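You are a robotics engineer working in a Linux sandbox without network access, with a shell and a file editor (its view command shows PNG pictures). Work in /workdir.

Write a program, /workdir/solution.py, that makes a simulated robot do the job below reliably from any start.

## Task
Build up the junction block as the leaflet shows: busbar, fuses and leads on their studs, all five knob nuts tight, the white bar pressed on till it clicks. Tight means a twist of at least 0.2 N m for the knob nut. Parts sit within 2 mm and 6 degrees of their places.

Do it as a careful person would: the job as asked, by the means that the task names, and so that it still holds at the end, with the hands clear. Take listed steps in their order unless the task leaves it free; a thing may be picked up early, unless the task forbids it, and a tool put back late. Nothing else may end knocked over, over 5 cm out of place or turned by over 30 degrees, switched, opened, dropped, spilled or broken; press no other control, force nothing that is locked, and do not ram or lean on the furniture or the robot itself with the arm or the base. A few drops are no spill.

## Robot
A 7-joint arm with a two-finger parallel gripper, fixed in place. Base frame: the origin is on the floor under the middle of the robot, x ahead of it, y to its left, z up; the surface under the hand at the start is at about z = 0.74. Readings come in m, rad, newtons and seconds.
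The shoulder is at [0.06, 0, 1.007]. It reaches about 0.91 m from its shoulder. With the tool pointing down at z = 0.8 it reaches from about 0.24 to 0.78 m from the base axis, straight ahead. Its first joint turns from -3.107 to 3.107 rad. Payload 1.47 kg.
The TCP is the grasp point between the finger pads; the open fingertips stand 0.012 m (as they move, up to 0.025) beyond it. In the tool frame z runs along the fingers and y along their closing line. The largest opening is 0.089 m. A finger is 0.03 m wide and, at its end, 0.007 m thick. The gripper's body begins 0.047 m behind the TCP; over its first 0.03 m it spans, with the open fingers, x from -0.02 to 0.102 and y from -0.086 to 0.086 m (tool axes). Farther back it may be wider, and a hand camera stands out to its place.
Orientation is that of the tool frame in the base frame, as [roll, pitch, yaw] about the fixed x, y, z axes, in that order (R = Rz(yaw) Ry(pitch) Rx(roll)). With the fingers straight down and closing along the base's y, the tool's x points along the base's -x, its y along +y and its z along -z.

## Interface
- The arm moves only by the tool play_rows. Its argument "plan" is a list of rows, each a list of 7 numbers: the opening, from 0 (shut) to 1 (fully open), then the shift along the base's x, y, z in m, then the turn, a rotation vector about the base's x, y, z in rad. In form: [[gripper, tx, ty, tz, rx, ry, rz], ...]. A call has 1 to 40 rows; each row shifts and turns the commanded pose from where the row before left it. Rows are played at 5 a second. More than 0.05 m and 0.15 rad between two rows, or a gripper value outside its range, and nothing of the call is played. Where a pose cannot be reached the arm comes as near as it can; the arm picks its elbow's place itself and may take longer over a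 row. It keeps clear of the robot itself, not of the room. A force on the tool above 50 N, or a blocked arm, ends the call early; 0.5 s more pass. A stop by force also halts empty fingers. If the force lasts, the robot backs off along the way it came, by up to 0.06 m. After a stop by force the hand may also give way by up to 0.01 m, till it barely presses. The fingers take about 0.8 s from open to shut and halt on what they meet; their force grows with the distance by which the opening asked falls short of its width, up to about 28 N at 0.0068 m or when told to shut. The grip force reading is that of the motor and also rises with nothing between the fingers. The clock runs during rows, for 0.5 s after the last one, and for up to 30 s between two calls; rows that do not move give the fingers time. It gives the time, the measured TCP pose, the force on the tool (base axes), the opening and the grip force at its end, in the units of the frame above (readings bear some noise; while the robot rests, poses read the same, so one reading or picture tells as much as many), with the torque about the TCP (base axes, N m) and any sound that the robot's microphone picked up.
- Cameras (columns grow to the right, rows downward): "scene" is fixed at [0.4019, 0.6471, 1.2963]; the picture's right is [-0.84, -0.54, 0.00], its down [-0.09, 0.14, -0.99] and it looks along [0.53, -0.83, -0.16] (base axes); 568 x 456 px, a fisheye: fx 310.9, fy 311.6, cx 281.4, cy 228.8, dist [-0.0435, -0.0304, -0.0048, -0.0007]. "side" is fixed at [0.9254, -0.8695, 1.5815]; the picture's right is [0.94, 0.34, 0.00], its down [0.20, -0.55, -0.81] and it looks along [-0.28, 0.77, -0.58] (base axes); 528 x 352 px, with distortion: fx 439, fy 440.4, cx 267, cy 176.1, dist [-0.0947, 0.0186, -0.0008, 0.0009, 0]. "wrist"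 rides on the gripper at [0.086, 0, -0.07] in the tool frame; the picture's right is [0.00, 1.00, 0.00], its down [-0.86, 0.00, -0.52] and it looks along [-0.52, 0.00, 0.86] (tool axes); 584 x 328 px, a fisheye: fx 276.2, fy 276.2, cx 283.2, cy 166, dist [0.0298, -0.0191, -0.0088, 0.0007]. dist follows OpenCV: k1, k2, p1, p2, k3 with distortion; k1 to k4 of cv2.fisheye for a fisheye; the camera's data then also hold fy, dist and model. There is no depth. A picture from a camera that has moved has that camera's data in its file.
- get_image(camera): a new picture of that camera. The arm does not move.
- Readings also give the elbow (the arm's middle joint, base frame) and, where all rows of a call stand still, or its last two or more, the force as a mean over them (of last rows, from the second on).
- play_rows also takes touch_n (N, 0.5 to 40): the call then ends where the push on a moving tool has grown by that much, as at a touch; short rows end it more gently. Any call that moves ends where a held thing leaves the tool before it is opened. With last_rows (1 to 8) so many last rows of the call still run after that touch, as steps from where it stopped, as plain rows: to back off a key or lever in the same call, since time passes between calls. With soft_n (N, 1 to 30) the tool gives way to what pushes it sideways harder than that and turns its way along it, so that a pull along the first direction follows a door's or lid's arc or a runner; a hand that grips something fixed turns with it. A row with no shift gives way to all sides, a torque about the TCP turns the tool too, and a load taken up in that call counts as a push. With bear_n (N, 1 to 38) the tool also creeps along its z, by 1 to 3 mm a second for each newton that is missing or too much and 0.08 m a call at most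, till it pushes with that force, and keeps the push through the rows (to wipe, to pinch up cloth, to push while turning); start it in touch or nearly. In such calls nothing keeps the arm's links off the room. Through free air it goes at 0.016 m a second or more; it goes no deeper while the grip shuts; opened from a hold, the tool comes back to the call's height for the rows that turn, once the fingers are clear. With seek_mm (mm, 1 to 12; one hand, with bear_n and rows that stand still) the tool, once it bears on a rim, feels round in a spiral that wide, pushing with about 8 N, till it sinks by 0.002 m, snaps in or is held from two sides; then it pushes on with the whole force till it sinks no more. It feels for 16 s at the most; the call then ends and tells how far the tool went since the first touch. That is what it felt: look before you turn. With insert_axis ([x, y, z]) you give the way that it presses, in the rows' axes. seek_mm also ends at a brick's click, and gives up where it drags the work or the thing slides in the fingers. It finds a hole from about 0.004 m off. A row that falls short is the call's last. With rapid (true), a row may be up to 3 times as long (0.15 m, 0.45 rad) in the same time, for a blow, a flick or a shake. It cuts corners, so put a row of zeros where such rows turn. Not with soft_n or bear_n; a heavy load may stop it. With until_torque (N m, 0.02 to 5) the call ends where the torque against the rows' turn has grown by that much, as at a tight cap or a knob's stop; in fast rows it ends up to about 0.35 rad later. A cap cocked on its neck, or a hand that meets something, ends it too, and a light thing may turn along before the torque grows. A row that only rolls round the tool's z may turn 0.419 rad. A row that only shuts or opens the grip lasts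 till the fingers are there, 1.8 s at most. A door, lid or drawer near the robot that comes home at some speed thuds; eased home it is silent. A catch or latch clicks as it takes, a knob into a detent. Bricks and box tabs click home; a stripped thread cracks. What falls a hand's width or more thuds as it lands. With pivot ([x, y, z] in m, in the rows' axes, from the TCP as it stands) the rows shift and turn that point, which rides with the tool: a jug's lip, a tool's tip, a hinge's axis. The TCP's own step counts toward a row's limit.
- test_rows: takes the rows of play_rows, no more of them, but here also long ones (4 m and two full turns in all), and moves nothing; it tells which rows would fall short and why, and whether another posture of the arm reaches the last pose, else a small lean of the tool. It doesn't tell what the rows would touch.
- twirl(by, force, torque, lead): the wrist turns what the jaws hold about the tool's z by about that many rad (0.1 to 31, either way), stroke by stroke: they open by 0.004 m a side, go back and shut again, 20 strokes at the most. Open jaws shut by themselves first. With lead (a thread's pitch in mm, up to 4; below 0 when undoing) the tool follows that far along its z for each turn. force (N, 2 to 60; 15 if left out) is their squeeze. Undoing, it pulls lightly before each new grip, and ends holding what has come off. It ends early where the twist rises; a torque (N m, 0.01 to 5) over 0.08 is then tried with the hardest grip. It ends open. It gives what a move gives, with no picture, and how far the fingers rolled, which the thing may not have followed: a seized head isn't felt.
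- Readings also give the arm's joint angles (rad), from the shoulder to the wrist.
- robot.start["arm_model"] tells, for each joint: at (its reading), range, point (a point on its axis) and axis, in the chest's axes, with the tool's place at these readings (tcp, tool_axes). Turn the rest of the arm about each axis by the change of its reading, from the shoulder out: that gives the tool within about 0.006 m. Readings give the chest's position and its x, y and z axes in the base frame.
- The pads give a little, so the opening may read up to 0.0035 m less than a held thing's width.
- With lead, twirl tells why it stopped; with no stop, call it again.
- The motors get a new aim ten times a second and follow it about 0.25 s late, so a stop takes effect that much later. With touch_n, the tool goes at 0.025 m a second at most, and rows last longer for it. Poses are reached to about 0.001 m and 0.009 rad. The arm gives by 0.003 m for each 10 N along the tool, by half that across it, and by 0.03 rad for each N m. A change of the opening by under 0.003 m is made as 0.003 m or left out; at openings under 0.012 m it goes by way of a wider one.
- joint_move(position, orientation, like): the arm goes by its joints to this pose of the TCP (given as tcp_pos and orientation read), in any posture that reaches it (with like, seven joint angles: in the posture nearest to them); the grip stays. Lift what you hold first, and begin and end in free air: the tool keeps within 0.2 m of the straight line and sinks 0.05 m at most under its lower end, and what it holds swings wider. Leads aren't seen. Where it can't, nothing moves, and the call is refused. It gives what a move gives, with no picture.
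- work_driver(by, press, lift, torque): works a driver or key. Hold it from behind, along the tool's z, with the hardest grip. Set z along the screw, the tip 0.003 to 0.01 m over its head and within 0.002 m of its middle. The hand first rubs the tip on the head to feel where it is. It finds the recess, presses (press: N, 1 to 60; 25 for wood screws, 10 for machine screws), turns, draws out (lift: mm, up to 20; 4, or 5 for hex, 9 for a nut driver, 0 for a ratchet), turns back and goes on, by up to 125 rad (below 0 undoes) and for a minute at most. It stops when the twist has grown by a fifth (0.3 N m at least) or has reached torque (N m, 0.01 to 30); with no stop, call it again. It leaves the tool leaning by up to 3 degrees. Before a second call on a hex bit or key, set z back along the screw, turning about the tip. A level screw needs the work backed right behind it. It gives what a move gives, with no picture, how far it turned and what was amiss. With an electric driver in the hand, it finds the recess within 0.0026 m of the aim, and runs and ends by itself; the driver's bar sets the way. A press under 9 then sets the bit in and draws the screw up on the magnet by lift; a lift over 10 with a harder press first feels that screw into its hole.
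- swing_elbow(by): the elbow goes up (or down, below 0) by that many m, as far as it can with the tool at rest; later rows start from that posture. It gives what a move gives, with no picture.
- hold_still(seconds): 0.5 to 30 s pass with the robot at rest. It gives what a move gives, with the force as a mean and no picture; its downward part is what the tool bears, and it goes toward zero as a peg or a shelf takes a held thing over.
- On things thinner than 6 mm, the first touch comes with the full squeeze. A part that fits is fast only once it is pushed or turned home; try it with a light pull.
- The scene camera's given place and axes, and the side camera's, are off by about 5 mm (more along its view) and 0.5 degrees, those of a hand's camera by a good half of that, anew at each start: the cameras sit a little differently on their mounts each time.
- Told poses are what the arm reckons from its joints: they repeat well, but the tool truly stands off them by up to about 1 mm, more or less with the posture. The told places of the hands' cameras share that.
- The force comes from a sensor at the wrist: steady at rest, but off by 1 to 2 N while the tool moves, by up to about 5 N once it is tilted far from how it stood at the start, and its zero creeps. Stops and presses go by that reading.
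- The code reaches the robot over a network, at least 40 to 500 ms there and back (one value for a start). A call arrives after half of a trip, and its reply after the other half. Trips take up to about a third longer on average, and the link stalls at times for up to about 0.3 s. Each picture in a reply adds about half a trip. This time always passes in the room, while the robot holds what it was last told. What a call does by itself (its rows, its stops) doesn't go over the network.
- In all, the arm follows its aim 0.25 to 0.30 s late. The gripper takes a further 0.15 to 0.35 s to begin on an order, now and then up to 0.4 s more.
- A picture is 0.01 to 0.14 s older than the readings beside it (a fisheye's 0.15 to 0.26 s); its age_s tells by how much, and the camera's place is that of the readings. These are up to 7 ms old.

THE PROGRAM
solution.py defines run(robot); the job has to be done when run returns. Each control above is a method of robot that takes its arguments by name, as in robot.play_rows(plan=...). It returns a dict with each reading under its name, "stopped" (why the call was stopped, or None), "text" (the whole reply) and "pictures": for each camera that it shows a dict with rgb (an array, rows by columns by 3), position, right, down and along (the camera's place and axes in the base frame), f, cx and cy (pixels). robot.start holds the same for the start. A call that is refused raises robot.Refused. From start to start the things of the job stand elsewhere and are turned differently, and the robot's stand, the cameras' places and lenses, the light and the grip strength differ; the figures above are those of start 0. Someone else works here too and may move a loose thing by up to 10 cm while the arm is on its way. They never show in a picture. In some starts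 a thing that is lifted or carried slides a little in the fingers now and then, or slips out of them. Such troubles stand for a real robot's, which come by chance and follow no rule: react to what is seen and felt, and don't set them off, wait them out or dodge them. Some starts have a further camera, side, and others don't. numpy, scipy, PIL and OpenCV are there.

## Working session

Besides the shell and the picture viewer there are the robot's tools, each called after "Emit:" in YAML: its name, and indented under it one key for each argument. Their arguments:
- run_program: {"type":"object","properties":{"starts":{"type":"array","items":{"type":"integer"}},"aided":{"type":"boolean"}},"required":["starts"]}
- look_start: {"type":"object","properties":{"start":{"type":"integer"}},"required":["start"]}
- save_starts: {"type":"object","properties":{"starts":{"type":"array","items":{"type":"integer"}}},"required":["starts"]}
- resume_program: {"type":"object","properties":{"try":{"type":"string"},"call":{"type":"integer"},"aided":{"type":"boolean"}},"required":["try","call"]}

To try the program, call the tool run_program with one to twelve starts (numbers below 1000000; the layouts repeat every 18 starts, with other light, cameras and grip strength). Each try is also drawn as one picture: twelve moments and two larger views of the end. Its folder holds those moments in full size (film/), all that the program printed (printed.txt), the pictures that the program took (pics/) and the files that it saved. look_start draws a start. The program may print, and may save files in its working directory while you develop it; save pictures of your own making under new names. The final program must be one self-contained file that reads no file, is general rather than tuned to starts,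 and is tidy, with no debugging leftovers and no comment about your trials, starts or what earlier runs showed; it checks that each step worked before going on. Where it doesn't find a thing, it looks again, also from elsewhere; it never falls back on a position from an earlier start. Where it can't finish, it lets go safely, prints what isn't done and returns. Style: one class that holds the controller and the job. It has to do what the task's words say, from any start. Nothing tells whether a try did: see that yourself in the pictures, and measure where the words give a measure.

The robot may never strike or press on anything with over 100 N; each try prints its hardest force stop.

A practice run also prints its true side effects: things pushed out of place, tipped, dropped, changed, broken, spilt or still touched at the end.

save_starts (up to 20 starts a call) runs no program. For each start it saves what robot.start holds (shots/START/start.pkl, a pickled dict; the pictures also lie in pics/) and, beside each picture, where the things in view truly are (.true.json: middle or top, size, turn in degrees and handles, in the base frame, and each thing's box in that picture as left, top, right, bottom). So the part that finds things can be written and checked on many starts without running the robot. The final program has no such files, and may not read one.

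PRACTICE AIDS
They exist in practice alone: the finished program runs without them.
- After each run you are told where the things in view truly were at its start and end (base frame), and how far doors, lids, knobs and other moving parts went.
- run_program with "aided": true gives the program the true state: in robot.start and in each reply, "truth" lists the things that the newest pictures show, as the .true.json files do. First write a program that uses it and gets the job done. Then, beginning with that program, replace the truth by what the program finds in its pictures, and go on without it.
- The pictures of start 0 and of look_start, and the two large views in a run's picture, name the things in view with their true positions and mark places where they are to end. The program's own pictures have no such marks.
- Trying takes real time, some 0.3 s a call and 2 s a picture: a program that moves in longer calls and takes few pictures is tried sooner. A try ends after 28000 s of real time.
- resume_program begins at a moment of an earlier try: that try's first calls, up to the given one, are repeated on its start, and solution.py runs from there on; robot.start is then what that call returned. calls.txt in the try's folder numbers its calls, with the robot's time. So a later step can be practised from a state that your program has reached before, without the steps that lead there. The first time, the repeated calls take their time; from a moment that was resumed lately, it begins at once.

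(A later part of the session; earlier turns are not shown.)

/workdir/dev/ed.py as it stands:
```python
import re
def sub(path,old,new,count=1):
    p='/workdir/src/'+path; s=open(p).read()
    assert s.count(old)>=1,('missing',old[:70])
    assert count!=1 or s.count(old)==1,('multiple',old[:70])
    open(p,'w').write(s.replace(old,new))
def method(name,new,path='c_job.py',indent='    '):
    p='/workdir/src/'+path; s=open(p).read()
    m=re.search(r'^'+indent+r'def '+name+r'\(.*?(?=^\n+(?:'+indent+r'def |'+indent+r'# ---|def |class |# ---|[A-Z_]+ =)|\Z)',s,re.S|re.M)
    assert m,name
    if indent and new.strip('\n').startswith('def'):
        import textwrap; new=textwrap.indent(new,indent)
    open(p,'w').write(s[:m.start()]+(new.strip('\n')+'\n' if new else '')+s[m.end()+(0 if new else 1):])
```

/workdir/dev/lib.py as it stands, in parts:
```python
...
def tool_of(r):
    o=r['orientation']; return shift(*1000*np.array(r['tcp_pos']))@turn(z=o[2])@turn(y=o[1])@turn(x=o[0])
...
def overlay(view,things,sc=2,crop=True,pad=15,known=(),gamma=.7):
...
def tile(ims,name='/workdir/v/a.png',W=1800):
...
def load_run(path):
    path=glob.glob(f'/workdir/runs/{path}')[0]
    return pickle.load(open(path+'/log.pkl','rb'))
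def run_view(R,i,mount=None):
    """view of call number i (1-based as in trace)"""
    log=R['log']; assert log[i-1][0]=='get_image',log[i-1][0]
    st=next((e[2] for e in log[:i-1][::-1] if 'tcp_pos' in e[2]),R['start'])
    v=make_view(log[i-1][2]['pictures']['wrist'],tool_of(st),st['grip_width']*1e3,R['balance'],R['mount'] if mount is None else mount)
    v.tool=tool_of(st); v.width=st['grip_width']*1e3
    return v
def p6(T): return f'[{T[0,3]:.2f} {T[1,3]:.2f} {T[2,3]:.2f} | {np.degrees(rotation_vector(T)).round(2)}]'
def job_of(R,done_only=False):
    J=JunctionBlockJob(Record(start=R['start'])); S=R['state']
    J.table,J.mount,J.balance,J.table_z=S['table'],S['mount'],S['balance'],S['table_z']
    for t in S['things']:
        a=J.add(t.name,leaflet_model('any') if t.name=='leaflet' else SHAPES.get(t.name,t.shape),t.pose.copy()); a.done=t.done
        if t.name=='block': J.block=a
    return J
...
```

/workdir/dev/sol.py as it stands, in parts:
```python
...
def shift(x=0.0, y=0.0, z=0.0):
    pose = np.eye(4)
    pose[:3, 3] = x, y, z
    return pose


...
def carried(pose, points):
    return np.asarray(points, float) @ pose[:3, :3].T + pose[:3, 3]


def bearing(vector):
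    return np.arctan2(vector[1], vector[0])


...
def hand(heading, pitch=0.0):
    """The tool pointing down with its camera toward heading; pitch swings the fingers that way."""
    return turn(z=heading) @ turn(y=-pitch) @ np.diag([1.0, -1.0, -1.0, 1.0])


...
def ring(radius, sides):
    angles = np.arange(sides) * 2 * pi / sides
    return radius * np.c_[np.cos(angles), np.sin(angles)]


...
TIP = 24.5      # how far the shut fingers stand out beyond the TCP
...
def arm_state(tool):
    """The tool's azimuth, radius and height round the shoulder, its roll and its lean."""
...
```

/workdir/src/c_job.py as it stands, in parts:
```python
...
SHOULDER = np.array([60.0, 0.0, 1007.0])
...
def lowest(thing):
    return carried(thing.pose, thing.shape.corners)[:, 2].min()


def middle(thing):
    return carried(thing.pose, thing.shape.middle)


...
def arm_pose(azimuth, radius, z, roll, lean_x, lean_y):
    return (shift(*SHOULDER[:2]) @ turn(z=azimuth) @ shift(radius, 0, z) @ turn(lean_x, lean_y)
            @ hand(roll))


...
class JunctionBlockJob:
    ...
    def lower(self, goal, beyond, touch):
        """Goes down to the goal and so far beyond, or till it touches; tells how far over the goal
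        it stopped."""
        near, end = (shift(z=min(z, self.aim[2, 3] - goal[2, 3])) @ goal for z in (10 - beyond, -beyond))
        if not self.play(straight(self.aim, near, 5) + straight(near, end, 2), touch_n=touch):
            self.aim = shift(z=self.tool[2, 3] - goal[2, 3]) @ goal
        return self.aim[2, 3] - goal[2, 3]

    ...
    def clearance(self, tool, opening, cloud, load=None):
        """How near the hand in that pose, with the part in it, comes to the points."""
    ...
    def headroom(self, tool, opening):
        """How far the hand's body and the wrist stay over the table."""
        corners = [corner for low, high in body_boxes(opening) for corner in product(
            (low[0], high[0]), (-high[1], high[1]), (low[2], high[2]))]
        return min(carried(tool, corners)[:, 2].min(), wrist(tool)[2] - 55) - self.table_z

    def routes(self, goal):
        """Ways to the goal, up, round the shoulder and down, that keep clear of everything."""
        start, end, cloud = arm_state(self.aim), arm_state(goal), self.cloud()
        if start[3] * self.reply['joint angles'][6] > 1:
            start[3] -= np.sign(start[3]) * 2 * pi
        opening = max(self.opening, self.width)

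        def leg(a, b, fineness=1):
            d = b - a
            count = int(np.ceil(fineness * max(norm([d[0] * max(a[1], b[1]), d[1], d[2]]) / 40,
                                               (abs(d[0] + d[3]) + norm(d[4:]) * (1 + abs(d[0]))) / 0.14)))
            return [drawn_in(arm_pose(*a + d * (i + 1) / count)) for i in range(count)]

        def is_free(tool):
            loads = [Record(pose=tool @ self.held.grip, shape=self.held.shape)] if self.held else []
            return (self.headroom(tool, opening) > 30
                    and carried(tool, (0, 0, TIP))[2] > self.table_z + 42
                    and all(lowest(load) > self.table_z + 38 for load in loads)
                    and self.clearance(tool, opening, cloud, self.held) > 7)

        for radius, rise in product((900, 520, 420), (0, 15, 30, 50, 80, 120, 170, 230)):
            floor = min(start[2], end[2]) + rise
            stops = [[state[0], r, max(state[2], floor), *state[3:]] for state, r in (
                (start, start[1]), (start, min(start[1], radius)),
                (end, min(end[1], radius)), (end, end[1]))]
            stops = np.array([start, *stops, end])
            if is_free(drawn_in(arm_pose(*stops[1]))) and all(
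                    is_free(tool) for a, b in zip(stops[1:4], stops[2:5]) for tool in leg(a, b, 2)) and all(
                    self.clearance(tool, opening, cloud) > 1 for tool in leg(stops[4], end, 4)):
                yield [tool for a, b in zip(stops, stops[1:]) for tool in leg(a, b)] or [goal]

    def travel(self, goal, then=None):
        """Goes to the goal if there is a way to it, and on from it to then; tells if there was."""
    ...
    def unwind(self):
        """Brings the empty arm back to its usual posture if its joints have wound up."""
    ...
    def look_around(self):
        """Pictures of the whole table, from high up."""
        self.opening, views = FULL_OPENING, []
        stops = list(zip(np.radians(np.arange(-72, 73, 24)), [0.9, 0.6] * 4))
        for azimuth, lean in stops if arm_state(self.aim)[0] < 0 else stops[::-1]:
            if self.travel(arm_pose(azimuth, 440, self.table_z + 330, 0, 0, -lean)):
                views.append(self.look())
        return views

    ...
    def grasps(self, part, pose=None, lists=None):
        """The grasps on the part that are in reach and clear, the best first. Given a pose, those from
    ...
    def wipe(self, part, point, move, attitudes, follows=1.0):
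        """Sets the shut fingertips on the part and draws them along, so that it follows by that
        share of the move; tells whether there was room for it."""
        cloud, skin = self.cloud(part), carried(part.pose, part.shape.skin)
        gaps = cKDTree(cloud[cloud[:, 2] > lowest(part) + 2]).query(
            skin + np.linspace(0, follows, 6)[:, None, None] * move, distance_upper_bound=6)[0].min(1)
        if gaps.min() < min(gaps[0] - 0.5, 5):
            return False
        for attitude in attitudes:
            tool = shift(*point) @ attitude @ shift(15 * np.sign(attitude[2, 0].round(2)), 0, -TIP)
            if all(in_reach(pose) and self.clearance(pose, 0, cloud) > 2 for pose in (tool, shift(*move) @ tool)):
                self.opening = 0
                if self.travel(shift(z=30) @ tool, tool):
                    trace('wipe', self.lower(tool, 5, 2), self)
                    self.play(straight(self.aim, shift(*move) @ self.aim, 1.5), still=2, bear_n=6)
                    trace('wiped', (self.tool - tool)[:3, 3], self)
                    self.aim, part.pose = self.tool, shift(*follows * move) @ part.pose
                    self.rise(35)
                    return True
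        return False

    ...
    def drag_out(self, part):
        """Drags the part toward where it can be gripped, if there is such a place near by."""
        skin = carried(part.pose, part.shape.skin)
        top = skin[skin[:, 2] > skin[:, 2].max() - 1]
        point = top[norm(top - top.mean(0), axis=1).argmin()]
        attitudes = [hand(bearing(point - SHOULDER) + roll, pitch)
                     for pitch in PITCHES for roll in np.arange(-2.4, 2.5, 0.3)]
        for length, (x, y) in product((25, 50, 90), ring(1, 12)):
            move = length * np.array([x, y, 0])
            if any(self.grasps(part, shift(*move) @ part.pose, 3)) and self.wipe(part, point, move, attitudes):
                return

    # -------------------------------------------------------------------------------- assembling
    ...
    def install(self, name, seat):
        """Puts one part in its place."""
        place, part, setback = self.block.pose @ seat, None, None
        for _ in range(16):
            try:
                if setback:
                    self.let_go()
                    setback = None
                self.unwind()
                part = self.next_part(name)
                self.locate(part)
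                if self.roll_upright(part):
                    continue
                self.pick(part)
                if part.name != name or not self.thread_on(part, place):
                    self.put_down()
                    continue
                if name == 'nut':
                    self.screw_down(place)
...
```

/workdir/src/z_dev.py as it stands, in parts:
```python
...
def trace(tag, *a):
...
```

```bash
cd /workdir; sed -n 1,60p runs/035_start98/trace.txt | cut -c1-230
```

```text
#45 t=91 identify bar at [ 841.4 -138.1  748.1] yaw 64 tilt 90.0 list 90 sup 0.29 right 0.62 news 0.25 [(90, 1.72), (86, 1.68), (0, 1.65)] TRUE [-0.4 -0.9 -1.1] tilt 0
#51 t=97 identify bar at [ 842.1 -138.6  747.1] yaw 63 tilt 0.0 list -0 sup 0.65 right 0.95 news 0.93 [(0, 2.61), (89, 2.48)] TRUE [-1.1 -0.4 -0.1] tilt 0
#54 t=102 hover [-0.12  0.22  0.  ] sup 0.73 right 0.98 cost 7.9 state [ -0.18 790.09 770.13   0.69   0.35  -0.43] q7 -0.929
#57 t=107 gripped short 0.0 F=[ 0.1 -0.5  2. ] Tz=0.03 w=16.1 
#58 t=107 reference [-0.0 -0.0 0.0 | [-0.  0.  0.]] 0.53  w=16.1 TRUE [-3.4  0.2 -2. ] tilt 0
#62 t=117 down short -0.6 F=[ 0.  -0.3  0.5] Tz=0.02 w=16.1 [  0.05 695.84 771.4   -0.76  -0.38  -0.4 ]
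#70 t=135 identify busbar at [ 402.4 -440.1  749.6] yaw 39 tilt 0.0 list 0 sup 0.40 right 0.90 news 0.82 [(0, 2.29), (10, 2.16)] TRUE [ 2.6 -3.9  9.4] tilt 0
#73 t=148 wipe 9.8 F=[-0.4  0.1  1.1] Tz=0.01 w=0.0
#74 t=153 wiped [24.19 -1.05  9.5 ] F=[-2.6 -0.4  6.6] Tz=0.00 w=0.0
#76 PRINT busbar: it could not be gripped where it lay
#84 t=170 identify busbar at [ 429.2 -447.   741.6] yaw 39 tilt 0.0 list 0 sup 0.61 right 0.45 news 0.02 [(0, 1.85)] TRUE [ 1.8 -4.   8.4] tilt 67
#90 t=178 identify busbar at [ 429.4 -446.9  741.6] yaw 39 tilt 0.0 list 0 sup 0.45 right 0.65 news 0.41 [(0, 2.07)] TRUE [ 1.6 -4.1  8.4] tilt 67
#105 t=195 identify busbar at [ 429.2 -447.1  741.6] yaw 39 tilt 0.0 list 0 sup 0.67 right 0.44 news 0.02 [(0, 2.11)] TRUE [ 1.8 -3.9  8.4] tilt 67
#132 t=231 identify busbar at [ 429.1 -446.8  741.6] yaw 39 tilt 0.0 list -0 sup 0.46 right 0.55 news 0.24 [(0, 2.01)] TRUE [ 1.9 -4.2  8.4] tilt 67
#132 PRINT busbar: it was not found
#147 test_rows row 1, 2, 3, 4, 5, 6, 7 (row 1: the arm would meet the robot's body; short by 0.013 m and 0.035 rad; another posture of the arm reaches the last pose)
#148 test_rows row 2, 3, 4, 5, 6, 7, 8 (row 2: the arm would meet the robot's body; short by 0.015 m and 0.035 rad; another posture of the arm reaches the last pose)
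#149 test_rows row 2, 3, 4, 5, 6, 7, 8 (row 2: the arm would meet the robot's body; short by 0.013 m and 0.035 rad; another posture of the arm reaches the last pose)
#150 test_rows row 1, 2, 3, 4, 5, 6, 7, 8, 9, 10 (row 1: the arm would meet the robot's body; short by 0.025 m and 0.052 rad; another posture of the arm reaches the last pose)
#151 test_rows row 2, 3, 4, 5, 6, 7, 8, 9, 10, 11 (row 2: the arm would meet the robot's body; short by 0.011 m and 0.017 rad; another posture of the arm reaches the last pose)
#152 test_rows row 2, 3, 4, 5, 6, 7, 8, 9, 10, 11 (row 2: the arm would meet the robot's body; short by 0.009 m and 0.017 rad; another posture of the arm reaches the last pose)
#153 test_rows row 1, 2, 3, 4, 5, 6, 7, 8, 9, 10, 11, 12, 13, 14 (row 1: the arm would meet the robot's body; short by 0.028 m and 0.07 rad; another posture of the arm reaches the last pose)
#154 test_rows row 2, 3, 4, 5, 6, 7, 8, 9, 10, 11, 12, 13, 14, 15 (row 2: the arm would meet the robot's body; short by 0.02 m and 0.052 rad; another posture of the arm reaches the last pose)
#155 test_rows row 2, 3, 4, 5, 6, 7, 8, 9, 10, 11, 12, 13, 14, 15 (row 2: the arm would meet the robot's body; short by 0.019 m and 0.035 rad; another posture of the arm reaches the last pose)
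#168 test_rows row 1, 2, 3, 4, 5, 6, 7 (row 1: the arm would meet the robot's body; short by 0.016 m and 0.052 rad; another posture of the arm reaches the last pose)
#169 test_rows row 2, 3, 4, 5, 6, 7, 8 (row 2: the arm would meet the robot's body; short by 0.013 m and 0.035 rad; another posture of the arm reaches the last pose)
#170 test_rows row 2, 3, 4, 5, 6, 7, 8 (row 2: the arm would meet the robot's body; short by 0.012 m and 0.035 rad; another posture of the arm reaches the last pose)
#171 test_rows row 1, 2, 3, 4, 5, 6, 7, 8, 9, 10 (row 1: the arm would meet the robot's body; short by 0.012 m and 0.035 rad; another posture of the arm reaches the last pose)
#172 test_rows row 2, 3, 4, 5, 6, 7, 8, 9, 10, 11 (row 2: the arm would meet the robot's body; short by 0.008 m and 0.017 rad; another posture of the arm reaches the last pose)
#173 test_rows row 2, 3, 4, 5, 6, 7, 8, 9, 10, 11 (row 2: the arm would meet the robot's body; short by 0.009 m and 0.017 rad; another posture of the arm reaches the last pose)
#174 test_rows row 1, 2, 3, 4, 5, 6, 7, 8, 9, 10, 11, 12, 13, 14 (row 1: the arm would meet the robot's body; short by 0.018 m and 0.035 rad; another posture of the arm reaches the last pose)
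#175 test_rows row 2, 3, 4, 5, 6, 7, 8, 9, 10, 11, 12, 13, 14, 15 (row 2: the arm would meet the robot's body; short by 0.018 m and 0.035 rad; another posture of the arm reaches the last pose)
#176 test_rows row 2, 3, 4, 5, 6, 7, 8, 9, 10, 11, 12, 13, 14, 15 (row 2: the arm would meet the robot's body; short by 0.018 m and 0.035 rad; another posture of the arm reaches the last pose)
#176 PRINT busbar: it was not found
#178 PRINT busbar: a move ended early (out of reach)
#180 PRINT busbar: a move ended early (out of reach)
#182 PRINT busbar: a move ended early (out of reach)
#184 PRINT busbar: a move ended early (out of reach)
#186 PRINT busbar: a move ended early (out of reach)
#188 PRINT busbar: a move ended early (out of reach)
#190 PRINT busbar: a move ended early (out of reach)
#192 PRINT busbar: a move ended early (out of reach)
#194 PRINT busbar: a move ended early (out of reach)
#196 PRINT busbar: a move ended early (out of reach)
#198 PRINT busbar: a move ended early (out of reach)
#200 PRINT busbar: a move ended early (out of reach)
#200 PRINT Stopped: busbar: a move ended early (out of reach). Not done: busbar, blue fuse, yellow fuse, blue lead, yellow lead, red lead, nut, nut, nut, nut, nut, bar
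cpu 92.421352137 table 740.1 mount [0.5 3.1 -3.2 | [-0.3  0.2  0.2]] block [633.8 -279.0 740.1 | [ -0.   0. -45.]]
```

```bash
cd /workdir; cat dev/tests/inject.py; cat dev/summ.py; cat dev/mock.py
```

```text
class Dropper:
    """Practice only: lets carried parts fall at random."""
    def __init__(s, robot, J, chance):
        s.robot, s.J, s.chance, s.Refused = robot, J, chance, robot.Refused
        s.rng = np.random.default_rng(zlib.crc32(robot.start['pictures']['wrist']['rgb'].tobytes()))
        s.part = None; s.left = None

    def __getattr__(s, name):
        return getattr(s.robot, name)

    def play_rows(s, plan, **k):
        J = s.J
        if J.held is not s.part:
            s.part = J.held
            s.left = s.rng.uniform(20, 280) if J.held and s.rng.random() < s.chance else None
        if s.left is not None and not k and plan[0][0] == 0:
            way = np.cumsum([1000 * norm(row[1:4]) for row in plan])
            if way[-1] > s.left:
                n = int(np.argmax(way > s.left)); s.left = None
                rows = [list(r) for r in plan[:n + 2]]
                for r in rows[max(n - 1, 0):]: r[0] = (J.width + 12) / FULL_OPENING
                rows += [[rows[-1][0]] + [0.0] * 6] * 3
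                s.robot.play_rows(plan=rows[:40])
                r = dict(s.robot.play_rows(plan=[[0.0] * 7] * 3))
                r['stopped'] = 'the held thing left the tool (practice)'
                say(f'#{len(LOG)} t={r["t"]:.0f} DROP', J.held.name, 'over', carried(inv(J.block.pose), 1000 * np.array(r['tcp_pos'])).round(), r['grip_width'])
                return r
            s.left -= way[-1]
        return s.robot.play_rows(plan=plan, **k)


def script(J):
    J.robot = Dropper(J.robot, J, 0.3)
    J.run()
import sys,glob,re
for d in sorted(sum([glob.glob('/workdir/runs/'+a) for a in sys.argv[1:]],[])):
    L=open(d+'/trace.txt').read().split('\n'); out=[]; last=''
    for l in L:
        w=l.split()
        if len(w)<3: continue
        f=lambda key:float(re.search(key+r' (-?[\d.]+)',l).group(1))
        if w[1]=='PRINT' and 'built up' not in l: out.append(w[0]+' '+' '.join(w[2:])[:70])
        elif w[2]=='identify':
            last=' '.join(w[3:5]).replace(' at','')
            if 'none' in l or f('sup')<.29 or f('right')<.76: out.append(f'{w[0]} weak id {last} '+('none' if 'none' in l else f'sup {f("sup")} right {f("right")}'))
        elif w[2]=='hover' and (f('sup')<.25 or f('right')<.65): out.append(f'{w[0]} hover {last} sup {f("sup")} right {f("right")}')
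        elif w[2]=='gripped' and f('short')>0: out.append(f'{w[0]} grip short {f("short")} {last}')
        elif w[2]=='thread' and f('short')>(12 if 'nut' in last else 8 if last=='bar' else 4): out.append(f'{w[0]} thread {last} short {f("short")}')
        elif w[2]=='start' and w[3:5]!=['True','True']: out.append(f'{w[0]} start {w[3:7]}')
        elif w[2]=='stroke' and w[4]!='True': out.append(f'{w[0]} stroke stop left {w[3]}')
        elif w[2]=='twirl' and 'torque asked' not in l: out.append(f'{w[0]} twirl again')
        elif w[2]=='press' and not('snap' in l and w[3]=='24'): out.append(f'{w[0]} press {w[3]} {"snap" in l}')
        elif w[2]=='seated' and (f('sup')<.27 or f('right')<.72): out.append(f'{w[0]} seated {last} sup {f("sup")} right {f("right")}')
        elif w[2] in('down','wipe','unwind'): out.append(f'{w[0]} {w[2]} {last}')
        elif 'Traceback' in l: out.append('CRASH')
    print(d[-12:],L[-2][:32],'|','; '.join(out))
"""Kinematic stand-in: perfect sight, no physics. Finds planning dead ends."""
import sys; sys.path.insert(0,'/workdir/dev')
from lib import *
import copy
sol.trace=lambda *a:None
sol.fit_edges=lambda shape,pose,*a,**k: Record(pose=pose,mount=np.eye(4),support=1.)
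sol.match=lambda shape,poses,*a,**k:[Record(pose=poses[0],right=1,news=1,score=1)]
BARE=model(leaflet_model('any').solids,6.).skin
class Rob:
    Refused=type('Refused',(Exception,),{})
    def test_rows(s,plan): 
        assert len(plan)<=40,len(plan)
        return {}
class Mock(JunctionBlockJob):
    def __init__(s,table,things,rng,drop=0.):
        s.robot=Rob(); s.tool=s.aim=arm_pose(0,440,1070,0,0,0); s.width=s.opening=FULL_OPENING
        s.reply={'joint angles':[0]*7,'stopped':None,'text':''}; s.mount=np.eye(4)
        st=pickle.load(open('/workdir/shots/0/start.pkl','rb')); s.camera_on_tool=JunctionBlockJob(Record(start=st)).camera_on_tool
        s.table_z=740.; s.table=table; s.things=[]; s.held=None; s.to_do=list(STEPS); s.rng=rng; s.events=[]; s.drop=drop; s.target=None; s.near={}; s.rows_n=0; s.picks=0
        for t in things:
            a=s.add(t.name,leaflet_model('any') if t.name=='leaflet' else SHAPES.get(t.name,t.shape),t.pose.copy())
            if t.name=='block': s.block=a
    def look(s): return None
    def check_grip(s,v): pass
    def fit_grip(s,view,fr,move=None): return Record(pose=s.tool@s.held.grip,support=1)
    def identify(s,part,views):
        s.target=part
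        if len(views)<2: s.events.append(f'{part.name}: {len(views)} views')
        return True
    def play(s,poses,still=0,**o):
        cloud={n:np.vstack([carried(t.pose,BARE if t.name=='leaflet' else t.shape.skin) for t in s.known(s.held,s.target) if (t.name=='leaflet')==(n=='leaflet') and t.name!='board']) for n in ('leaflet','rest')}
        for p in poses:
            s.rows_n+=1
            r=s.rows([s.aim,p])[0]; assert norm(r[1:4])<=0.05 and (norm(r[4:])<=0.15 or (norm(r[4:])<=0.419 and abs(np.dot(r[4:],p[:3,2]))/norm(r[4:])>.999)),r
            if norm(wrist(p)-SHOULDER)>647.3: s.reply['text']='out of reach'; s.tool=s.aim; s.events.append('out of reach'); return False
            s.aim=s.tool=p
            for n,c in cloud.items():
                if n=='leaflet' or s.rows_n%3==0:
                    g=s.clearance(p,max(s.opening,s.width),c)
                    if g<s.near.get(n,(99,))[0]: s.near[n]=(round(float(g),1),s.to_do[0][0] if s.to_do else '',sys._getframe(1).f_code.co_name,sys._getframe(2).f_code.co_name)
        s.reply['text']=''
        if s.opening>0 or not s.held and sys._getframe(1).f_code.co_name=='glide': s.width=s.opening
        return True
    def lower(s,goal,beyond,touch): return JunctionBlockJob.lower(s,goal,0,touch)
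    def grasps(s,part,pose=None,lists=None):
        for g in JunctionBlockJob.grasps(s,part,pose,lists):
            if lists is None: s.last=g
            yield g
    def set_opening(s,o):
        s.opening=min(o,FULL_OPENING); s.width=s.opening or getattr(s,'last',Record(width=0)).width
    def roll_upright(s,part):
        if not JunctionBlockJob.roll_upright(s,part): return False
        s.events.append('roll'); part.pose=resting(part.shape,turn(z=bearing(part.pose[:,0])),*middle(part)[:2],740); return True
    def drag_out(s,part):
        p=part.pose; JunctionBlockJob.drag_out(s,part); s.events.append(f'drag {part.name} {norm(p-part.pose):.0f}')
    def bear(s,f,r): s.heard="snap"
    def start_thread(s):
        a=s.aim; assert s.play(s.stroke(a,STROKE)); return True
    def screw_down(s,place):
        nut=s.held; s.held=None; s.set_opening(40); a=shift(z=place[2,3]-(s.aim@nut.grip)[2,3])@s.aim
        s.play([a]+[a@turn(z=-k*STROKE/12) for k in range(1,13)]); nut.pose=place; s.rise(40)
    def press_home(s,part,place):
        JunctionBlockJob.press_home(s,part,place)
    def is_seated(s,part,place): return True
    def pick(s,part):
        s.picks+=1; JunctionBlockJob.pick(s,part)
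        if s.rng.random()<s.drop:
            s.held=None; s.width=0; s.scatter(part,True); raise RuntimeError('dropped')
    def scatter(s,part,tumble):
        cloud=s.cloud(part)
        for k in range(200):
            c=middle(part)[:2]+s.rng.uniform(-70,70,2)
            if part.name=='nut': att=turn(y=s.rng.choice([0,pi,1.23]))
            else: att=turn(x=s.rng.choice(part.kind.lists) if tumble else 0)
            pose=resting(part.shape,turn(z=s.rng.uniform(0,2*pi))@att,*c,740)
            sk=carried(pose,part.shape.skin)[::5]
            from scipy.spatial import cKDTree
            if cKDTree(cloud[:,:2]).query(sk[:,:2])[0].min()>2 and norm(c-SHOULDER[:2])<840 and (abs(carried(inv(s.table.pose),sk))[:,:2]<s.table.shape.high[:2]).all(): part.pose=pose; return
    def release(s):
        part=s.held; JunctionBlockJob.release(s)
        if part and lowest(part)<745:
            p=part.pose; c=middle(part)
            if part.name=='nut':
                t=tilt(p); t=0 if t<.55 else pi if t>2.4 else 1.23; att=turn(z=bearing(p[:,2]))@turn(y=t)
            else:
                l=list_angle(p); L=np.array(tuple(part.kind.lists)+((-pi/2,pi) if part.name=='bar' else ())); l=L[abs(wrapped(L-l)).argmin()]
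                att=turn(z=bearing(p[:,0]))@turn(x=l if part.name!='bar' else l%pi)
            part.pose=resting(part.shape,att,*c[:2],740)
def world(n):
    table,things=pickle.load(open(f'/workdir/v/world{n+18}.pkl','rb'))
    if n==16: things.append(Record(name='nut',shape=SHAPES['nut'],pose=shift(578,361,748)))
    for t in truths(n+18):
        if t['name']=='knob nut':
            c=np.array(t['centre'])*1e3; th=min((x for x in things if x.name=='nut'),key=lambda x:norm(middle(x)-c))
            th.pose=resting(SHAPES['nut'],turn(z=1.+n)@turn(y=np.radians(t['tilt'])),*c[:2],740+(8 if c[2]>759 else 0))
    b=[t for t in things if t.name=='block'][0]
    if n==5: b.pose=shift(745.3,149.7,740)
    if n==3: b.pose=shift(598,-456,740)@turn(z=-pi/4)
    if n==4:
        R=load_run('024_start40')['state']; b.pose=R['block'].pose; things=[t for t in things if t.name!='leaflet']+[t for t in R['things'] if t.name=='leaflet']
    return table,things
if __name__=='__main__':
    drop=float(sys.argv[1])
    for n in map(int,sys.argv[2:]):
        J=Mock(*world(n%18),np.random.default_rng(n),drop); out=[]; sol.print=lambda *a:out.append(' '.join(a)); t=time.time()
        J.take_stock=lambda:None
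        J.run()
        import collections
        print(n,'OK' if not J.to_do else 'FAIL','picks',J.picks,J.near,dict(collections.Counter([o for o in out if 'built' not in o and 'dropped' not in o]+J.events)),'%.0fs'%(time.time()-t),flush=True)
        if J.to_do: pickle.dump((J.table,J.things),open(f'/workdir/v/fail{n}.pkl','wb'))
```

```bash
cd /workdir/dev; cat > t39.py <<'EOF'
from lib import *
R=load_run('035_start98'); L=R['log']
for i in range(104,180):
    n,k,r=L[i]
    if 'joint angles' in r and n!='get_image': print(i+1,n,np.round(arm_state(tool_of(r)),2),r['joint angles'],np.round(r['elbow'],2))
EOF
python t39.py | cut -c1-200
```

```text
107 play_rows [  -1.26  439.73 1070.1     0.     -0.     -0.9 ] [-0.915, -0.677, -0.419, 2.697, -0.805, 0.234, 0.592] [-0.05  0.1   1.27]
110 play_rows [  -0.84  439.91 1070.3    -0.     -0.     -0.6 ] [-0.382, -0.604, -0.403, 2.485, -0.428, 0.644, 0.319] [-0.07  0.03  1.28]
113 play_rows [  -0.42  439.44 1070.2    -0.     -0.     -0.9 ] [-0.251, -0.654, -0.232, 2.737, -0.489, 0.161, 0.363] [-0.08  0.02  1.27]
116 play_rows [  -0.   439.7 1070.8    0.     0.    -0.6] [0.262, -0.567, -0.236, 2.489, -0.241, 0.62, 0.175] [-0.05 -0.04  1.28]
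119 play_rows [   0.42  439.64 1070.      0.     -0.     -0.9 ] [0.489, -0.648, -0.099, 2.751, -0.211, 0.14, 0.152] [-0.06 -0.07  1.27]
122 play_rows [   0.84  440.01 1070.4    -0.      0.     -0.6 ] [0.918, -0.555, -0.073, 2.498, -0.068, 0.599, 0.049] [-0.   -0.09  1.28]
125 play_rows [   1.26  439.73 1070.3     0.      0.01   -0.9 ] [1.25, -0.648, 0.014, 2.752, 0.051, 0.14, -0.04] [ 0.02 -0.13  1.27]
128 play_rows [ -0.87 579.11 832.7    0.     0.     0.  ] [-0.344, 0.611, -0.634, 1.728, 0.435, 0.948, -0.279] [ 0.24 -0.1   1.22]
131 play_rows [ -0.89 573.34 832.8   -1.59   0.    -0.  ] [-0.119, 0.74, -0.949, 1.737, 0.695, 1.037, 1.155] [ 0.27 -0.07  1.2 ]
133 play_rows [ -0.89 573.34 832.9   -1.59   0.    -0.  ] [-0.119, 0.74, -0.949, 1.737, 0.693, 1.037, 1.155] [ 0.27 -0.07  1.2 ]
134 play_rows [ -0.89 573.72 874.5   -1.59   0.    -0.  ] [-0.096, 0.681, -0.995, 1.703, 0.632, 1.112, 1.19] [ 0.26 -0.06  1.22]
136 play_rows [  -1.26  440.68 1071.1    -0.     -0.     -0.9 ] [1.522, 0.681, -2.7, 2.693, 0.838, 0.236, -0.616] [0.09 0.15 1.26]
139 play_rows [  -0.84  440.29 1070.6     0.     -0.     -0.6 ] [1.581, 0.681, -2.529, 2.456, 0.661, 0.74, -0.487] [0.09 0.15 1.26]
142 play_rows [  -0.42  440.52 1071.1    -0.     -0.     -0.9 ] [2.11, 0.766, -2.499, 2.651, 1.129, 0.386, -0.819] [-0.    0.16  1.25]
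145 play_rows [  -0.   440.1 1070.6   -0.     0.    -0.6] [2.203, 0.796, -2.391, 2.435, 0.867, 0.857, -0.628] [-0.02  0.17  1.24]
157 play_rows [  -1.26  439.77 1071.      0.     -0.     -0.9 ] [1.499, 0.688, -2.684, 2.69, 0.862, 0.251, -0.637] [0.09 0.15 1.26]
160 play_rows [  -0.84  440.14 1071.5     0.      0.     -0.61] [1.583, 0.686, -2.531, 2.459, 0.67, 0.735, -0.496] [0.09 0.15 1.26]
163 play_rows [  -0.42  439.87 1069.7     0.      0.     -0.9 ] [2.114, 0.766, -2.501, 2.655, 1.127, 0.386, -0.819] [-0.    0.16  1.25]
166 play_rows [  -0.   439.6 1070.4    0.    -0.    -0.6] [2.192, 0.805, -2.384, 2.435, 0.876, 0.866, -0.639] [-0.02  0.17  1.24]
177 play_rows [  -0.   439.6 1070.3    0.    -0.    -0.6] [2.192, 0.805, -2.384, 2.436, 0.876, 0.866, -0.639] [-0.02  0.17  1.24]
178 play_rows [  -0.   431.4 1086.6    0.    -0.    -0.6] [2.196, 0.838, -2.426, 2.417, 0.853, 0.925, -0.628] [-0.02  0.17  1.23]
179 play_rows [  -0.   431.5 1086.5    0.     0.    -0.6] [2.196, 0.838, -2.426, 2.417, 0.853, 0.925, -0.628] [-0.02  0.17  1.23]
180 play_rows [  -0.   430.5 1088.9    0.    -0.    -0.6] [2.196, 0.841, -2.431, 2.414, 0.852, 0.932, -0.628] [-0.02  0.18  1.23]
```

```bash
cd /workdir; grep -h -A1 ' wipe ' runs/0[23]*/trace.txt | cut -c1-120 | grep -v '^--' | head -60
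```

```text
#9 t=386 wipe -0.1 F=[-0.3  0.3  0.4] Tz=0.01 w=0.0
#10 t=389 wiped [12.71  5.82  0.22] F=[-1.2  0.1  3.8] Tz=0.00 w=0.0
#20 t=405 wipe 0.2 F=[-0.1  0.3  0.7] Tz=0.01 w=0.0
#21 t=410 wiped [23.93 11.35  0.12] F=[-1.  -0.4  4. ] Tz=0.00 w=0.0
#31 t=426 wipe -0.1 F=[-0.4  0.2  0.2] Tz=0.01 w=0.0
#32 t=431 wiped [22.54 12.04  0.32] F=[-0.8 -0.4  2.8] Tz=0.00 w=0.0
#42 t=447 wipe 0.1 F=[ 0.1  0.  -0.1] Tz=0.01 w=0.0
#43 t=452 wiped [23.39 12.92  0.32] F=[-0.8 -0.2  3.2] Tz=0.01 w=0.0
#47 t=457 wipe -0.1 F=[ 0.4 -0.1  0.7] Tz=0.01 w=0.0
#48 t=462 wiped [-23.74 -12.58  -6.08] F=[ 0.3  0.3 -0.2] Tz=0.02 w=0.0
#58 t=479 wipe 0.1 F=[0.  0.5 0.7] Tz=0.02 w=0.0
#59 t=484 wiped [-23.18 -11.87   0.22] F=[1.  0.6 2.9] Tz=0.02 w=0.0
#69 t=501 wipe 0.1 F=[0.  0.1 0.8] Tz=0.01 w=0.0
#70 t=505 wiped [-23.61 -12.97   0.32] F=[0.8 0.8 2.7] Tz=0.01 w=0.0
#81 t=523 wipe 0.1 F=[-0.1  0.3  0.1] Tz=0.01 w=0.0
#82 t=528 wiped [-22.08 -11.56   0.22] F=[0.8 0.6 3. ] Tz=0.03 w=0.0
#86 t=534 wipe 0.0 F=[0.1 0.2 0.6] Tz=0.01 w=0.0
#87 t=540 wiped [35.13 18.7   0.22] F=[-0.4  0.2  2.1] Tz=0.00 w=0.0
#97 t=557 wipe 0.2 F=[0.2 0.1 0. ] Tz=0.01 w=0.0
#98 t=562 wiped [23.38 13.    0.22] F=[-0.7 -0.   3. ] Tz=0.01 w=0.0
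#108 t=578 wipe 0.1 F=[0.1 0.1 0.6] Tz=0.01 w=0.0
#109 t=583 wiped [23.86 12.83  0.42] F=[-1.2 -0.2  3.6] Tz=0.01 w=0.0
#119 t=599 wipe 0.3 F=[0.7 0.2 0.7] Tz=0.02 w=0.0
#120 t=604 wiped [22.76 12.31  0.22] F=[-0.8  0.3  2.8] Tz=0.01 w=0.0
#124 t=609 wipe -0.1 F=[0.  0.  0.1] Tz=0.01 w=0.0
#125 t=612 wiped [-11.68  -6.09  -0.28] F=[-0.8 -0.   2.6] Tz=0.01 w=0.0
#141 t=641 wipe 0.0 F=[-0.2  0.3  0.3] Tz=0.01 w=0.0
#142 t=648 wiped [-34.48 -18.82   0.22] F=[0.6 0.4 2.8] Tz=0.01 w=0.0
#153 t=668 wipe 0.1 F=[0.2 0.  0.2] Tz=0.00 w=0.0
#154 t=673 wiped [-21.89 -13.38   0.12] F=[0.7 0.4 2.8] Tz=0.01 w=0.0
#165 t=691 wipe 0.1 F=[-0.6  0.2  0.6] Tz=0.00 w=0.0
#166 t=695 wiped [-22.24 -11.9    0.12] F=[0.9 0.6 2.8] Tz=0.00 w=0.0
#9 t=387 wipe 0.1 F=[-0.2  0.2 -0.1] Tz=0.00 w=0.0
#10 t=391 wiped [23.48 10.42  0.11] F=[-0.7  0.1  2.6] Tz=0.00 w=0.0
#20 t=408 wipe 0.3 F=[-0.3  0.2  0.4] Tz=0.01 w=0.0
#21 t=411 wiped [12.55  5.19  0.21] F=[-0.6  0.1  3. ] Tz=0.01 w=0.0
#31 t=428 wipe 0.1 F=[ 0.3  0.2 -0.2] Tz=0.00 w=0.0
#32 t=433 wiped [-24.93 -10.76   0.31] F=[1.  0.2 2.9] Tz=-0.01 w=0.0
#42 t=450 wipe 0.1 F=[-0.5  0.6  0.3] Tz=0.02 w=0.0
#43 t=456 wiped [36.87 13.76  0.21] F=[-0.7  0.1  3.5] Tz=0.01 w=0.0
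#53 t=473 wipe 0.1 F=[-0.2  0.4  0.6] Tz=0.01 w=0.0
#54 t=476 wiped [-10.68  -4.73   0.41] F=[1.4 0.7 3.5] Tz=0.00 w=0.0
#65 t=494 wipe 0.1 F=[-0.3  0.3  0.7] Tz=0.01 w=0.0
#66 t=499 wiped [23.15 11.14  0.31] F=[-0.6 -0.1  3.7] Tz=0.02 w=0.0
#9 t=386 wipe 0.0 F=[0.  0.2 0.3] Tz=0.01 w=0.0
#10 t=392 wiped [29.34 12.19  0.52] F=[-0.7  0.5  6.1] Tz=0.01 w=0.0
#21 t=411 wipe 0.1 F=[-0.3  0.2  0.1] Tz=0.01 w=0.0
#22 t=414 wiped [16.46  5.93  0.32] F=[1.2 0.2 5.5] Tz=-0.01 w=0.0
#33 t=432 wipe 0.1 F=[0.1 0.  0.4] Tz=0.01 w=0.0
#34 t=435 wiped [-13.3   -4.85  -0.08] F=[0.1 0.9 5.2] Tz=0.02 w=0.0
#45 t=453 wipe 0.1 F=[0.1 0.2 0.1] Tz=0.01 w=0.0
#46 t=459 wiped [-25.72 -11.79   0.12] F=[0.4 0.9 4.9] Tz=0.02 w=0.0
#57 t=477 wipe 0.2 F=[0.  0.4 0.4] Tz=0.01 w=0.0
#58 t=482 wiped [27.96 12.41  0.62] F=[-0.5 -0.6  5.8] Tz=-0.01 w=0.0
#69 t=500 wipe 0.1 F=[ 0.7 -0.2  0.7] Tz=0.01 w=0.0
#70 t=507 wiped [44.95 18.15  0.52] F=[ 0.2 -0.6  6. ] Tz=0.01 w=0.0
#81 t=526 wipe 0.1 F=[0.3 0.4 0.4] Tz=0.02 w=0.0
#82 t=533 wiped [-41.56 -15.17   0.22] F=[1.1 0.4 5.3] Tz=0.01 w=0.0
#93 t=552 wipe 0.2 F=[-0.1 -0.4  0. ] Tz=0.02 w=0.0
#94 t=555 wiped [-12.39  -5.98   0.42] F=[-0.1 -0.4  7. ] Tz=0.05 w=0.0
```

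```bash
cd /workdir; python dev/summ.py '035_*' | sed 's/#[0-9]* press 31 True//' | cut -c1-1300
```

```text
/035_start90 cpu 722.1607066949999 table 739. | #42 unwind ; #59 busbar: a move ended early (the held thing left the tool (practice)); #124 thread yellow fuse short 14.1; #145 blue lead: a move ended early (the held thing left the tool (practice); #153 weak id blue lead none; #192 yellow lead: a move ended early (the held thing left the tool (practic; #200 weak id yellow lead sup 0.27 right 0.8; #211 down yellow lead; #230 yellow lead: a move ended early (the held thing left the tool (practic; #249 yellow lead: a move ended early (the held thing left the tool (practic; #257 weak id yellow lead sup 0.62 right 0.67; #263 weak id yellow lead sup 0.6 right 0.7; #266 wipe yellow lead; #269 yellow lead: it could not be gripped where it lay; #280 wipe yellow lead; #300 yellow lead: a move ended early (the held thing left the tool (practic; #343 thread red lead short 9.3; #353 weak id nut sup 0.07 right 0.96; #361 nut: a move ended early (stopped in row 8: the force on the tool passe; #381 nut: a move ended early (the held thing left the tool (practice)); #400 down nut; #419 nut: a move ended early (the held thing left the tool (practice)); #427 weak id nut sup 0.14 right 0.99; #444 down nut; #463 nut: a move ended early (the held thing left the tool (practice)); #523 stroke stop left 2.
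/035_start91 cpu 289.372829925 table 740.0 mo | #80 thread blue fuse short 13.2; #103 thread yellow fuse short 13.8; #126 thread blue lead short 11.1; #169 red lead: a move ended early (the held thing left the tool (practice)); #188 down red lead; #207 red lead: a move ended early (the held thing left the tool (practice)); #226 red lead: a move ended early (the held thing left the tool (practice)); #245 red lead: a move ended early (the held thing left the tool (practice)); #266 thread red lead short 9.9; #287 nut: a move ended early (the held thing left the tool (practice)); #295 weak id nut none none; #312 down nut; #372 stroke stop left 1.8; #392 nut: a move ended early (the held thing left the tool (practice)); #400 weak id nut none none; #406 weak id nut none none; #421 weak id nut none none; #448 weak id nut none none; #448 nut: it was not found; #467 down nut; #472 unwind nut; #545 nut: a move ended early (the held thing left the tool (practice)); #550 unwind nut; #556 weak id nut sup 0.01 right 0.98; #573 down nut; #592 down nut; #611 down nut; #684 nut: a move ended early (the held thing left the tool (practice)); #703 down nut; #763 stroke stop left 1.8; #808 nut: it was not found; #852 nut: it was not found; #896 nut: it was not found; #940 nut: it was not found; #984 
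/035_start92 cpu 130.432367179 table 740.1 mo | #100 yellow fuse: a move ended early (the held thing left the tool (practic; #108 weak id yellow fuse none; #127 thread yellow fuse short 14.2; #148 blue lead: a move ended early (the held thing left the tool (practice); #211 down red lead; #232 thread red lead short 10.2; #421 nut: a move ended early (the held thing left the tool (practice)); #426 unwind nut; #443 down nut; #462 nut: a move ended early (the held thing left the tool (practice)); #470 weak id nut none none; #487 down nut; #492 unwind nut; #509 down nut; #625 stroke stop left 1.7; #628 seated nut sup 0.23 right 0.96; #645 down bar; 
/035_start93 cpu 115.05640692600001 table 739 | #43 unwind ; #60 down bar; #71 hover blue fuse sup 0.0 right 0.0; #71 busbar: it is no longer where it was; #79 weak id blue fuse none; #96 down blue fuse; #115 down busbar; #155 blue fuse: a move ended early (stopped in row 4: the held thing left t; #163 weak id blue fuse none; #204 thread yellow fuse short 12.5; #227 thread blue lead short 11.3; #251 thread yellow lead short 10.1; #295 down nut; #314 nut: a move ended early (the held thing left the tool (practice)); #322 weak id nut none none; #328 weak id nut sup 0.25 right 0.95; #339 nut: a move ended early (the held thing left the tool (practice)); #347 weak id nut sup 0.15 right 0.64; #364 down nut; #543 stroke stop left 3.0; #563 down nut; #582 down nut; #698 stroke stop left 2.2; #718 bar: a move ended early (the held thing left the tool (practice)); #737 bar: a move ended early (the held thing left the tool (practice)); 
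/035_start94 cpu 641.232299005 table 740.1 mo | #56 down bar; #99 thread blue fuse short 13.6; #120 yellow fuse: a move ended early (the held thing left the tool (practic; #161 down blue lead; #182 thread blue lead short 11.4; #204 down yellow lead; #225 thread yellow lead short 10.7; #247 red lead: a move ended early (the held thing left the tool (practice)); #255 weak id red lead none; #261 weak id red lead none; #276 weak id red lead none; #303 red lead: it could not be gripped where it lay; #311 red lead: it could not be gripped where it lay; #319 red lead: it could not be gripped where it lay; #327 red lead: it could not be gripped where it lay; #335 red lead: it could not be gripped where it lay; #343 red lead: it could not be gripped where it lay; #351 red lead: it could not be gripped where it lay; #359 red lead: it could not be gripped where it lay; #367 red lead: it could not be gripped where it lay; #375 red lead: it could not be gripped where it lay; #383 red lead: it could not be gripped where it lay; #391 red lead: it could not be gripped where it lay; #399 red lead: it could not be gripped where it lay; #407 red lead: it could not be gripped where it lay; #415 red lead: it could not be gripped where it lay; #415 Stopped: red lead: it could not be gripped where it l
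/035_start95 cpu 116.23505569699999 table 739 | #80 thread blue fuse short 13.1; #102 yellow fuse: a move ended early (the held thing left the tool (practic; #121 yellow fuse: a move ended early (the held thing left the tool (practic; #140 yellow fuse: a move ended early (the held thing left the tool (practic; #181 down blue lead; #202 thread blue lead short 9.2; #224 down yellow lead; #245 thread yellow lead short 10.4; #266 down red lead; #287 thread red lead short 9.2; #420 nut: a move ended early (the held thing left the tool (practice)); #428 weak id nut none none; #445 down nut; #520 down nut; #539 down nut; #555 nut: a move ended early (stopped in row 5: the held thing left the too; #671 stroke stop left 2.2; #691 down bar; 
/035_start96 cpu 226.16367196899998 table 739 | #56 busbar: a move ended early (the held thing left the tool (practice)); #75 busbar: a move ended early (the held thing left the tool (practice)); #96 thread busbar short 13.1; #116 blue fuse: a move ended early (stopped in row 7: the held thing left t; #124 weak id blue fuse none; #165 thread yellow fuse short 13.3; #187 blue lead: a move ended early (the held thing left the tool (practice); #206 down blue lead; #217 wipe blue lead; #280 red lead: a move ended early (stopped in row 5: the held thing left th; #301 thread red lead short 10.0; #435 nut: a move ended early (the held thing left the tool (practice)); #454 down nut; #473 nut: a move ended early (the held thing left the tool (practice)); #490 nut: a move ended early (the held thing left the tool (practice)); #564 nut: a move ended early (stopped in row 6: the held thing left the too; #583 nut: a move ended early (the held thing left the tool (practice)); #644 unwind nut; #702 stroke stop left 1.6; #722 bar: a move ended early (the held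 thing left the tool (practice)); #741 bar: a move ended early (the held thing left the tool (practice)); #749 weak id bar none none; #766 down bar; #794 press 31 False; #798 press 38 False; #802 press 34 False; #806 press 34 False; #806 bar
/035_start97 cpu 248.90819188700002 table 740 | #56 busbar: a move ended early (the held thing left the tool (practice)); #77 thread busbar short 14.7; #98 blue fuse: a move ended early (the held thing left the tool (practice); #106 weak id blue fuse none; #147 thread yellow fuse short 13.4; #168 down blue lead; #185 blue lead: a move ended early (the held thing left the tool (practice); #248 red lead: a move ended early (the held thing left the tool (practice)); #267 down red lead; #308 nut: a move ended early (the held thing left the tool (practice)); #316 weak id nut sup 0.15 right 0.97; #322 weak id nut none none; #337 weak id nut none none; #364 weak id nut none none; #364 nut: it was not found; #383 nut: a move ended early (the held thing left the tool (practice)); #391 weak id nut none none; #408 down nut; #413 unwind nut; #430 down nut; #541 stroke stop left 1.7; #617 down nut; #625 weak id nut sup 0.28 right 0.9; #636 down nut; #732 nut: it was not found; #776 nut: it was not found; #820 nut: it was not found; #864 nut: it was not found; #908 nut: it was not found; #952 nut: it was not found; #996 nut: it was not found; #1040 nut: it was not found; #1084 nut: it was not found; #1128 nut: it was not found; #1172 nut: it was not found; #1216 nut: it was not found; #1260 nu
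/035_start98 cpu 92.421352137 table 740.1 mou | #45 weak id bar sup 0.29 right 0.62; #62 down bar; #73 wipe busbar; #76 busbar: it could not be gripped where it lay; #84 weak id busbar sup 0.61 right 0.45; #90 weak id busbar sup 0.45 right 0.65; #105 weak id busbar sup 0.67 right 0.44; #132 weak id busbar sup 0.46 right 0.55; #132 busbar: it was not found; #176 busbar: it was not found; #178 busbar: a move ended early (out of reach); #180 busbar: a move ended early (out of reach); #182 busbar: a move ended early (out of reach); #184 busbar: a move ended early (out of reach); #186 busbar: a move ended early (out of reach); #188 busbar: a move ended early (out of reach); #190 busbar: a move ended early (out of reach); #192 busbar: a move ended early (out of reach); #194 busbar: a move ended early (out of reach); #196 busbar: a move ended early (out of reach); #198 busbar: a move ended early (out of reach); #200 busbar: a move ended early (out of reach); #200 Stopped: busbar: a move ended early (out of reach). Not done: busbar, 
/035_start99 cpu 192.937051471 table 740.5 mo | #57 busbar: a move ended early (the held thing left the tool (practice)); #76 busbar: a move ended early (the held thing left the tool (practice)); #119 thread blue fuse short 14.0; #140 yellow fuse: a move ended early (the held thing left the tool (practic; #145 unwind yellow fuse; #162 yellow fuse: a move ended early (the held thing left the tool (practic; #181 yellow fuse: a move ended early (the held thing left the tool (practic; #194 yellow fuse: a finger met something on the way down; #213 down yellow fuse; #232 down yellow fuse; #240 weak id yellow fuse sup 0.51 right 0.73; #243 hover yellow fuse sup 0.44 right 0.61; #251 down yellow fuse; #270 yellow fuse: a move ended early (the held thing left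 the tool (practic; #278 weak id yellow fuse none; #295 yellow fuse: a move ended early (the held thing left the tool (practic; #303 weak id yellow fuse none; #320 yellow fuse: a move ended early (the held thing left the tool (practic; #339 yellow fuse: a move ended early (the held thing left the tool (practic; #347 weak id yellow fuse none; #364 down yellow fuse; #369 unwind yellow fuse; #375 weak id yellow fuse sup 0.48 right 0.74; #378 hover yellow fuse sup 0.57 right 0.61; #386 down yellow fuse; #407 thread yellow fuse short 13.6;
```

```bash
cd /workdir/dev; cat > e10.py <<'EOF'
from ed import *
sub('c_job.py',"""        opening = max(self.opening, self.width)

        def leg""","""        # Empty fingers come to their new opening on the way.
        openings = [self.width] if self.held else np.linspace(self.opening, self.width, 3)

        def leg""")
sub('c_job.py',"""            return (self.headroom(tool, opening) > 30
                    and carried(tool, (0, 0, TIP))[2] > self.table_z + 42
                    and all(lowest(load) > self.table_z + 38 for load in loads)
                    and self.clearance(tool, opening, cloud, self.held) > 7)
""","""            return (self.headroom(tool, max(openings)) > 30
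                    and carried(tool, (0, 0, TIP))[2] > self.table_z + 42
                    and all(lowest(load) > self.table_z + 38 for load in loads)
                    and all(self.clearance(tool, opening, cloud, self.held) > 7
                            for opening in {round(opening) for opening in openings}))
""")
sub('c_job.py',"self.clearance(tool, opening, cloud) > 1 for tool in leg(stops[4], end, 4)","self.clearance(tool, openings[0], cloud) > 1 for tool in leg(stops[4], end, 4)")
sub('c_job.py',"""            if self.travel(arm_pose(azimuth, 440, self.table_z + 330, 0, 0, -lean)):
""","""            self.unwind()
            if self.travel(arm_pose(azimuth, 440, self.table_z + 330, 0, 0, -lean)):
""")
sub('c_job.py',"""                    trace('wipe', self.lower(tool, 5, 2), self)
""","""                    short = self.lower(tool, 5, 2)
                    trace('wipe', short, self)
                    if abs(short) > 4:
                        raise RuntimeError('it was not felt where it was seen')
""")
sub('c_job.py',"""        point = top[norm(top - top.mean(0), axis=1).argmin()]
        attitudes = [hand(bearing(point - SHOULDER) + roll, pitch)
                     for pitch in PITCHES for roll in np.arange(-2.4, 2.5, 0.3)]
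        for length, (x, y) in product((25, 50, 90), ring(1, 12)):
            move = length * np.array([x, y, 0])
            if any(self.grasps(part, shift(*move) @ part.pose, 3)) and self.wipe(part, point, move, attitudes):
                return
""","""        points = {norm(top - spot, axis=1).argmin() for spot in (top.mean(0), *skin[::len(skin) // 6])}
        points = sorted(top[list(points)], key=lambda point: norm(point - top.mean(0)))
        attitudes = [hand(bearing(middle(part) - SHOULDER) + roll, pitch)
                     for pitch in PITCHES for roll in np.arange(-2.4, 2.5, 0.3)]
        for length, (x, y) in product((25, 50, 90), ring(1, 12)):
            move = length * np.array([x, y, 0])
            if any(self.grasps(part, shift(*move) @ part.pose, 3)) and any(
                    self.wipe(part, point, move, attitudes) for point in points):
                return
""")
EOF
python e10.py; cat > t40.py <<'EOF'
from lib import *
R=load_run('035_start94'); J=job_of(R)
p=[t for t in J.things if t.name=='red lead'][0]
print(p6(inv(J.block.pose)@p.pose), carried(inv(J.block.pose)@p.pose,[(0,0,6),(-186,0,6)]))
t=time.time(); print([ (g.cost,arm_state(g.tool)) for g in list(J.grasps(p))[:5]],time.time()-t)
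V=[run_view(R,i) for i in (300,303) if R['log'][i-1][0]=='get_image']
tile([overlay(v,[p],sc=1.5,crop=False,known=J.things) for v in V])
EOF
OMP_NUM_THREADS=1 timeout 300 python t40.py
```

```text
[-18.68 97.81 8.26 | [ 0.   -0.06  0.9 ]] [[ -18.68   97.81   14.26]
 [-204.66   94.88   14.07]]
[(np.float64(7.30798199545728), array([ -0.36, 495.28, 778.13,  -0.41,  -0.22,  -0.51])), (np.float64(11.549903617115433), array([ -0.37, 499.83, 774.17,  -0.4 ,   0.  ,   0.  ])), (np.float64(12.214064466939789), array([ -0.37, 497.59, 777.24,  -0.4 ,  -0.12,  -0.28])), (np.float64(7.314060926052298), array([ -0.36, 492.35, 777.23,  -0.41,  -0.32,  -0.73])), (np.float64(7.913332862135814), array([ -0.36, 489.61, 775.26,  -0.41,  -0.4 ,  -0.92]))] 13.396169185638428
```

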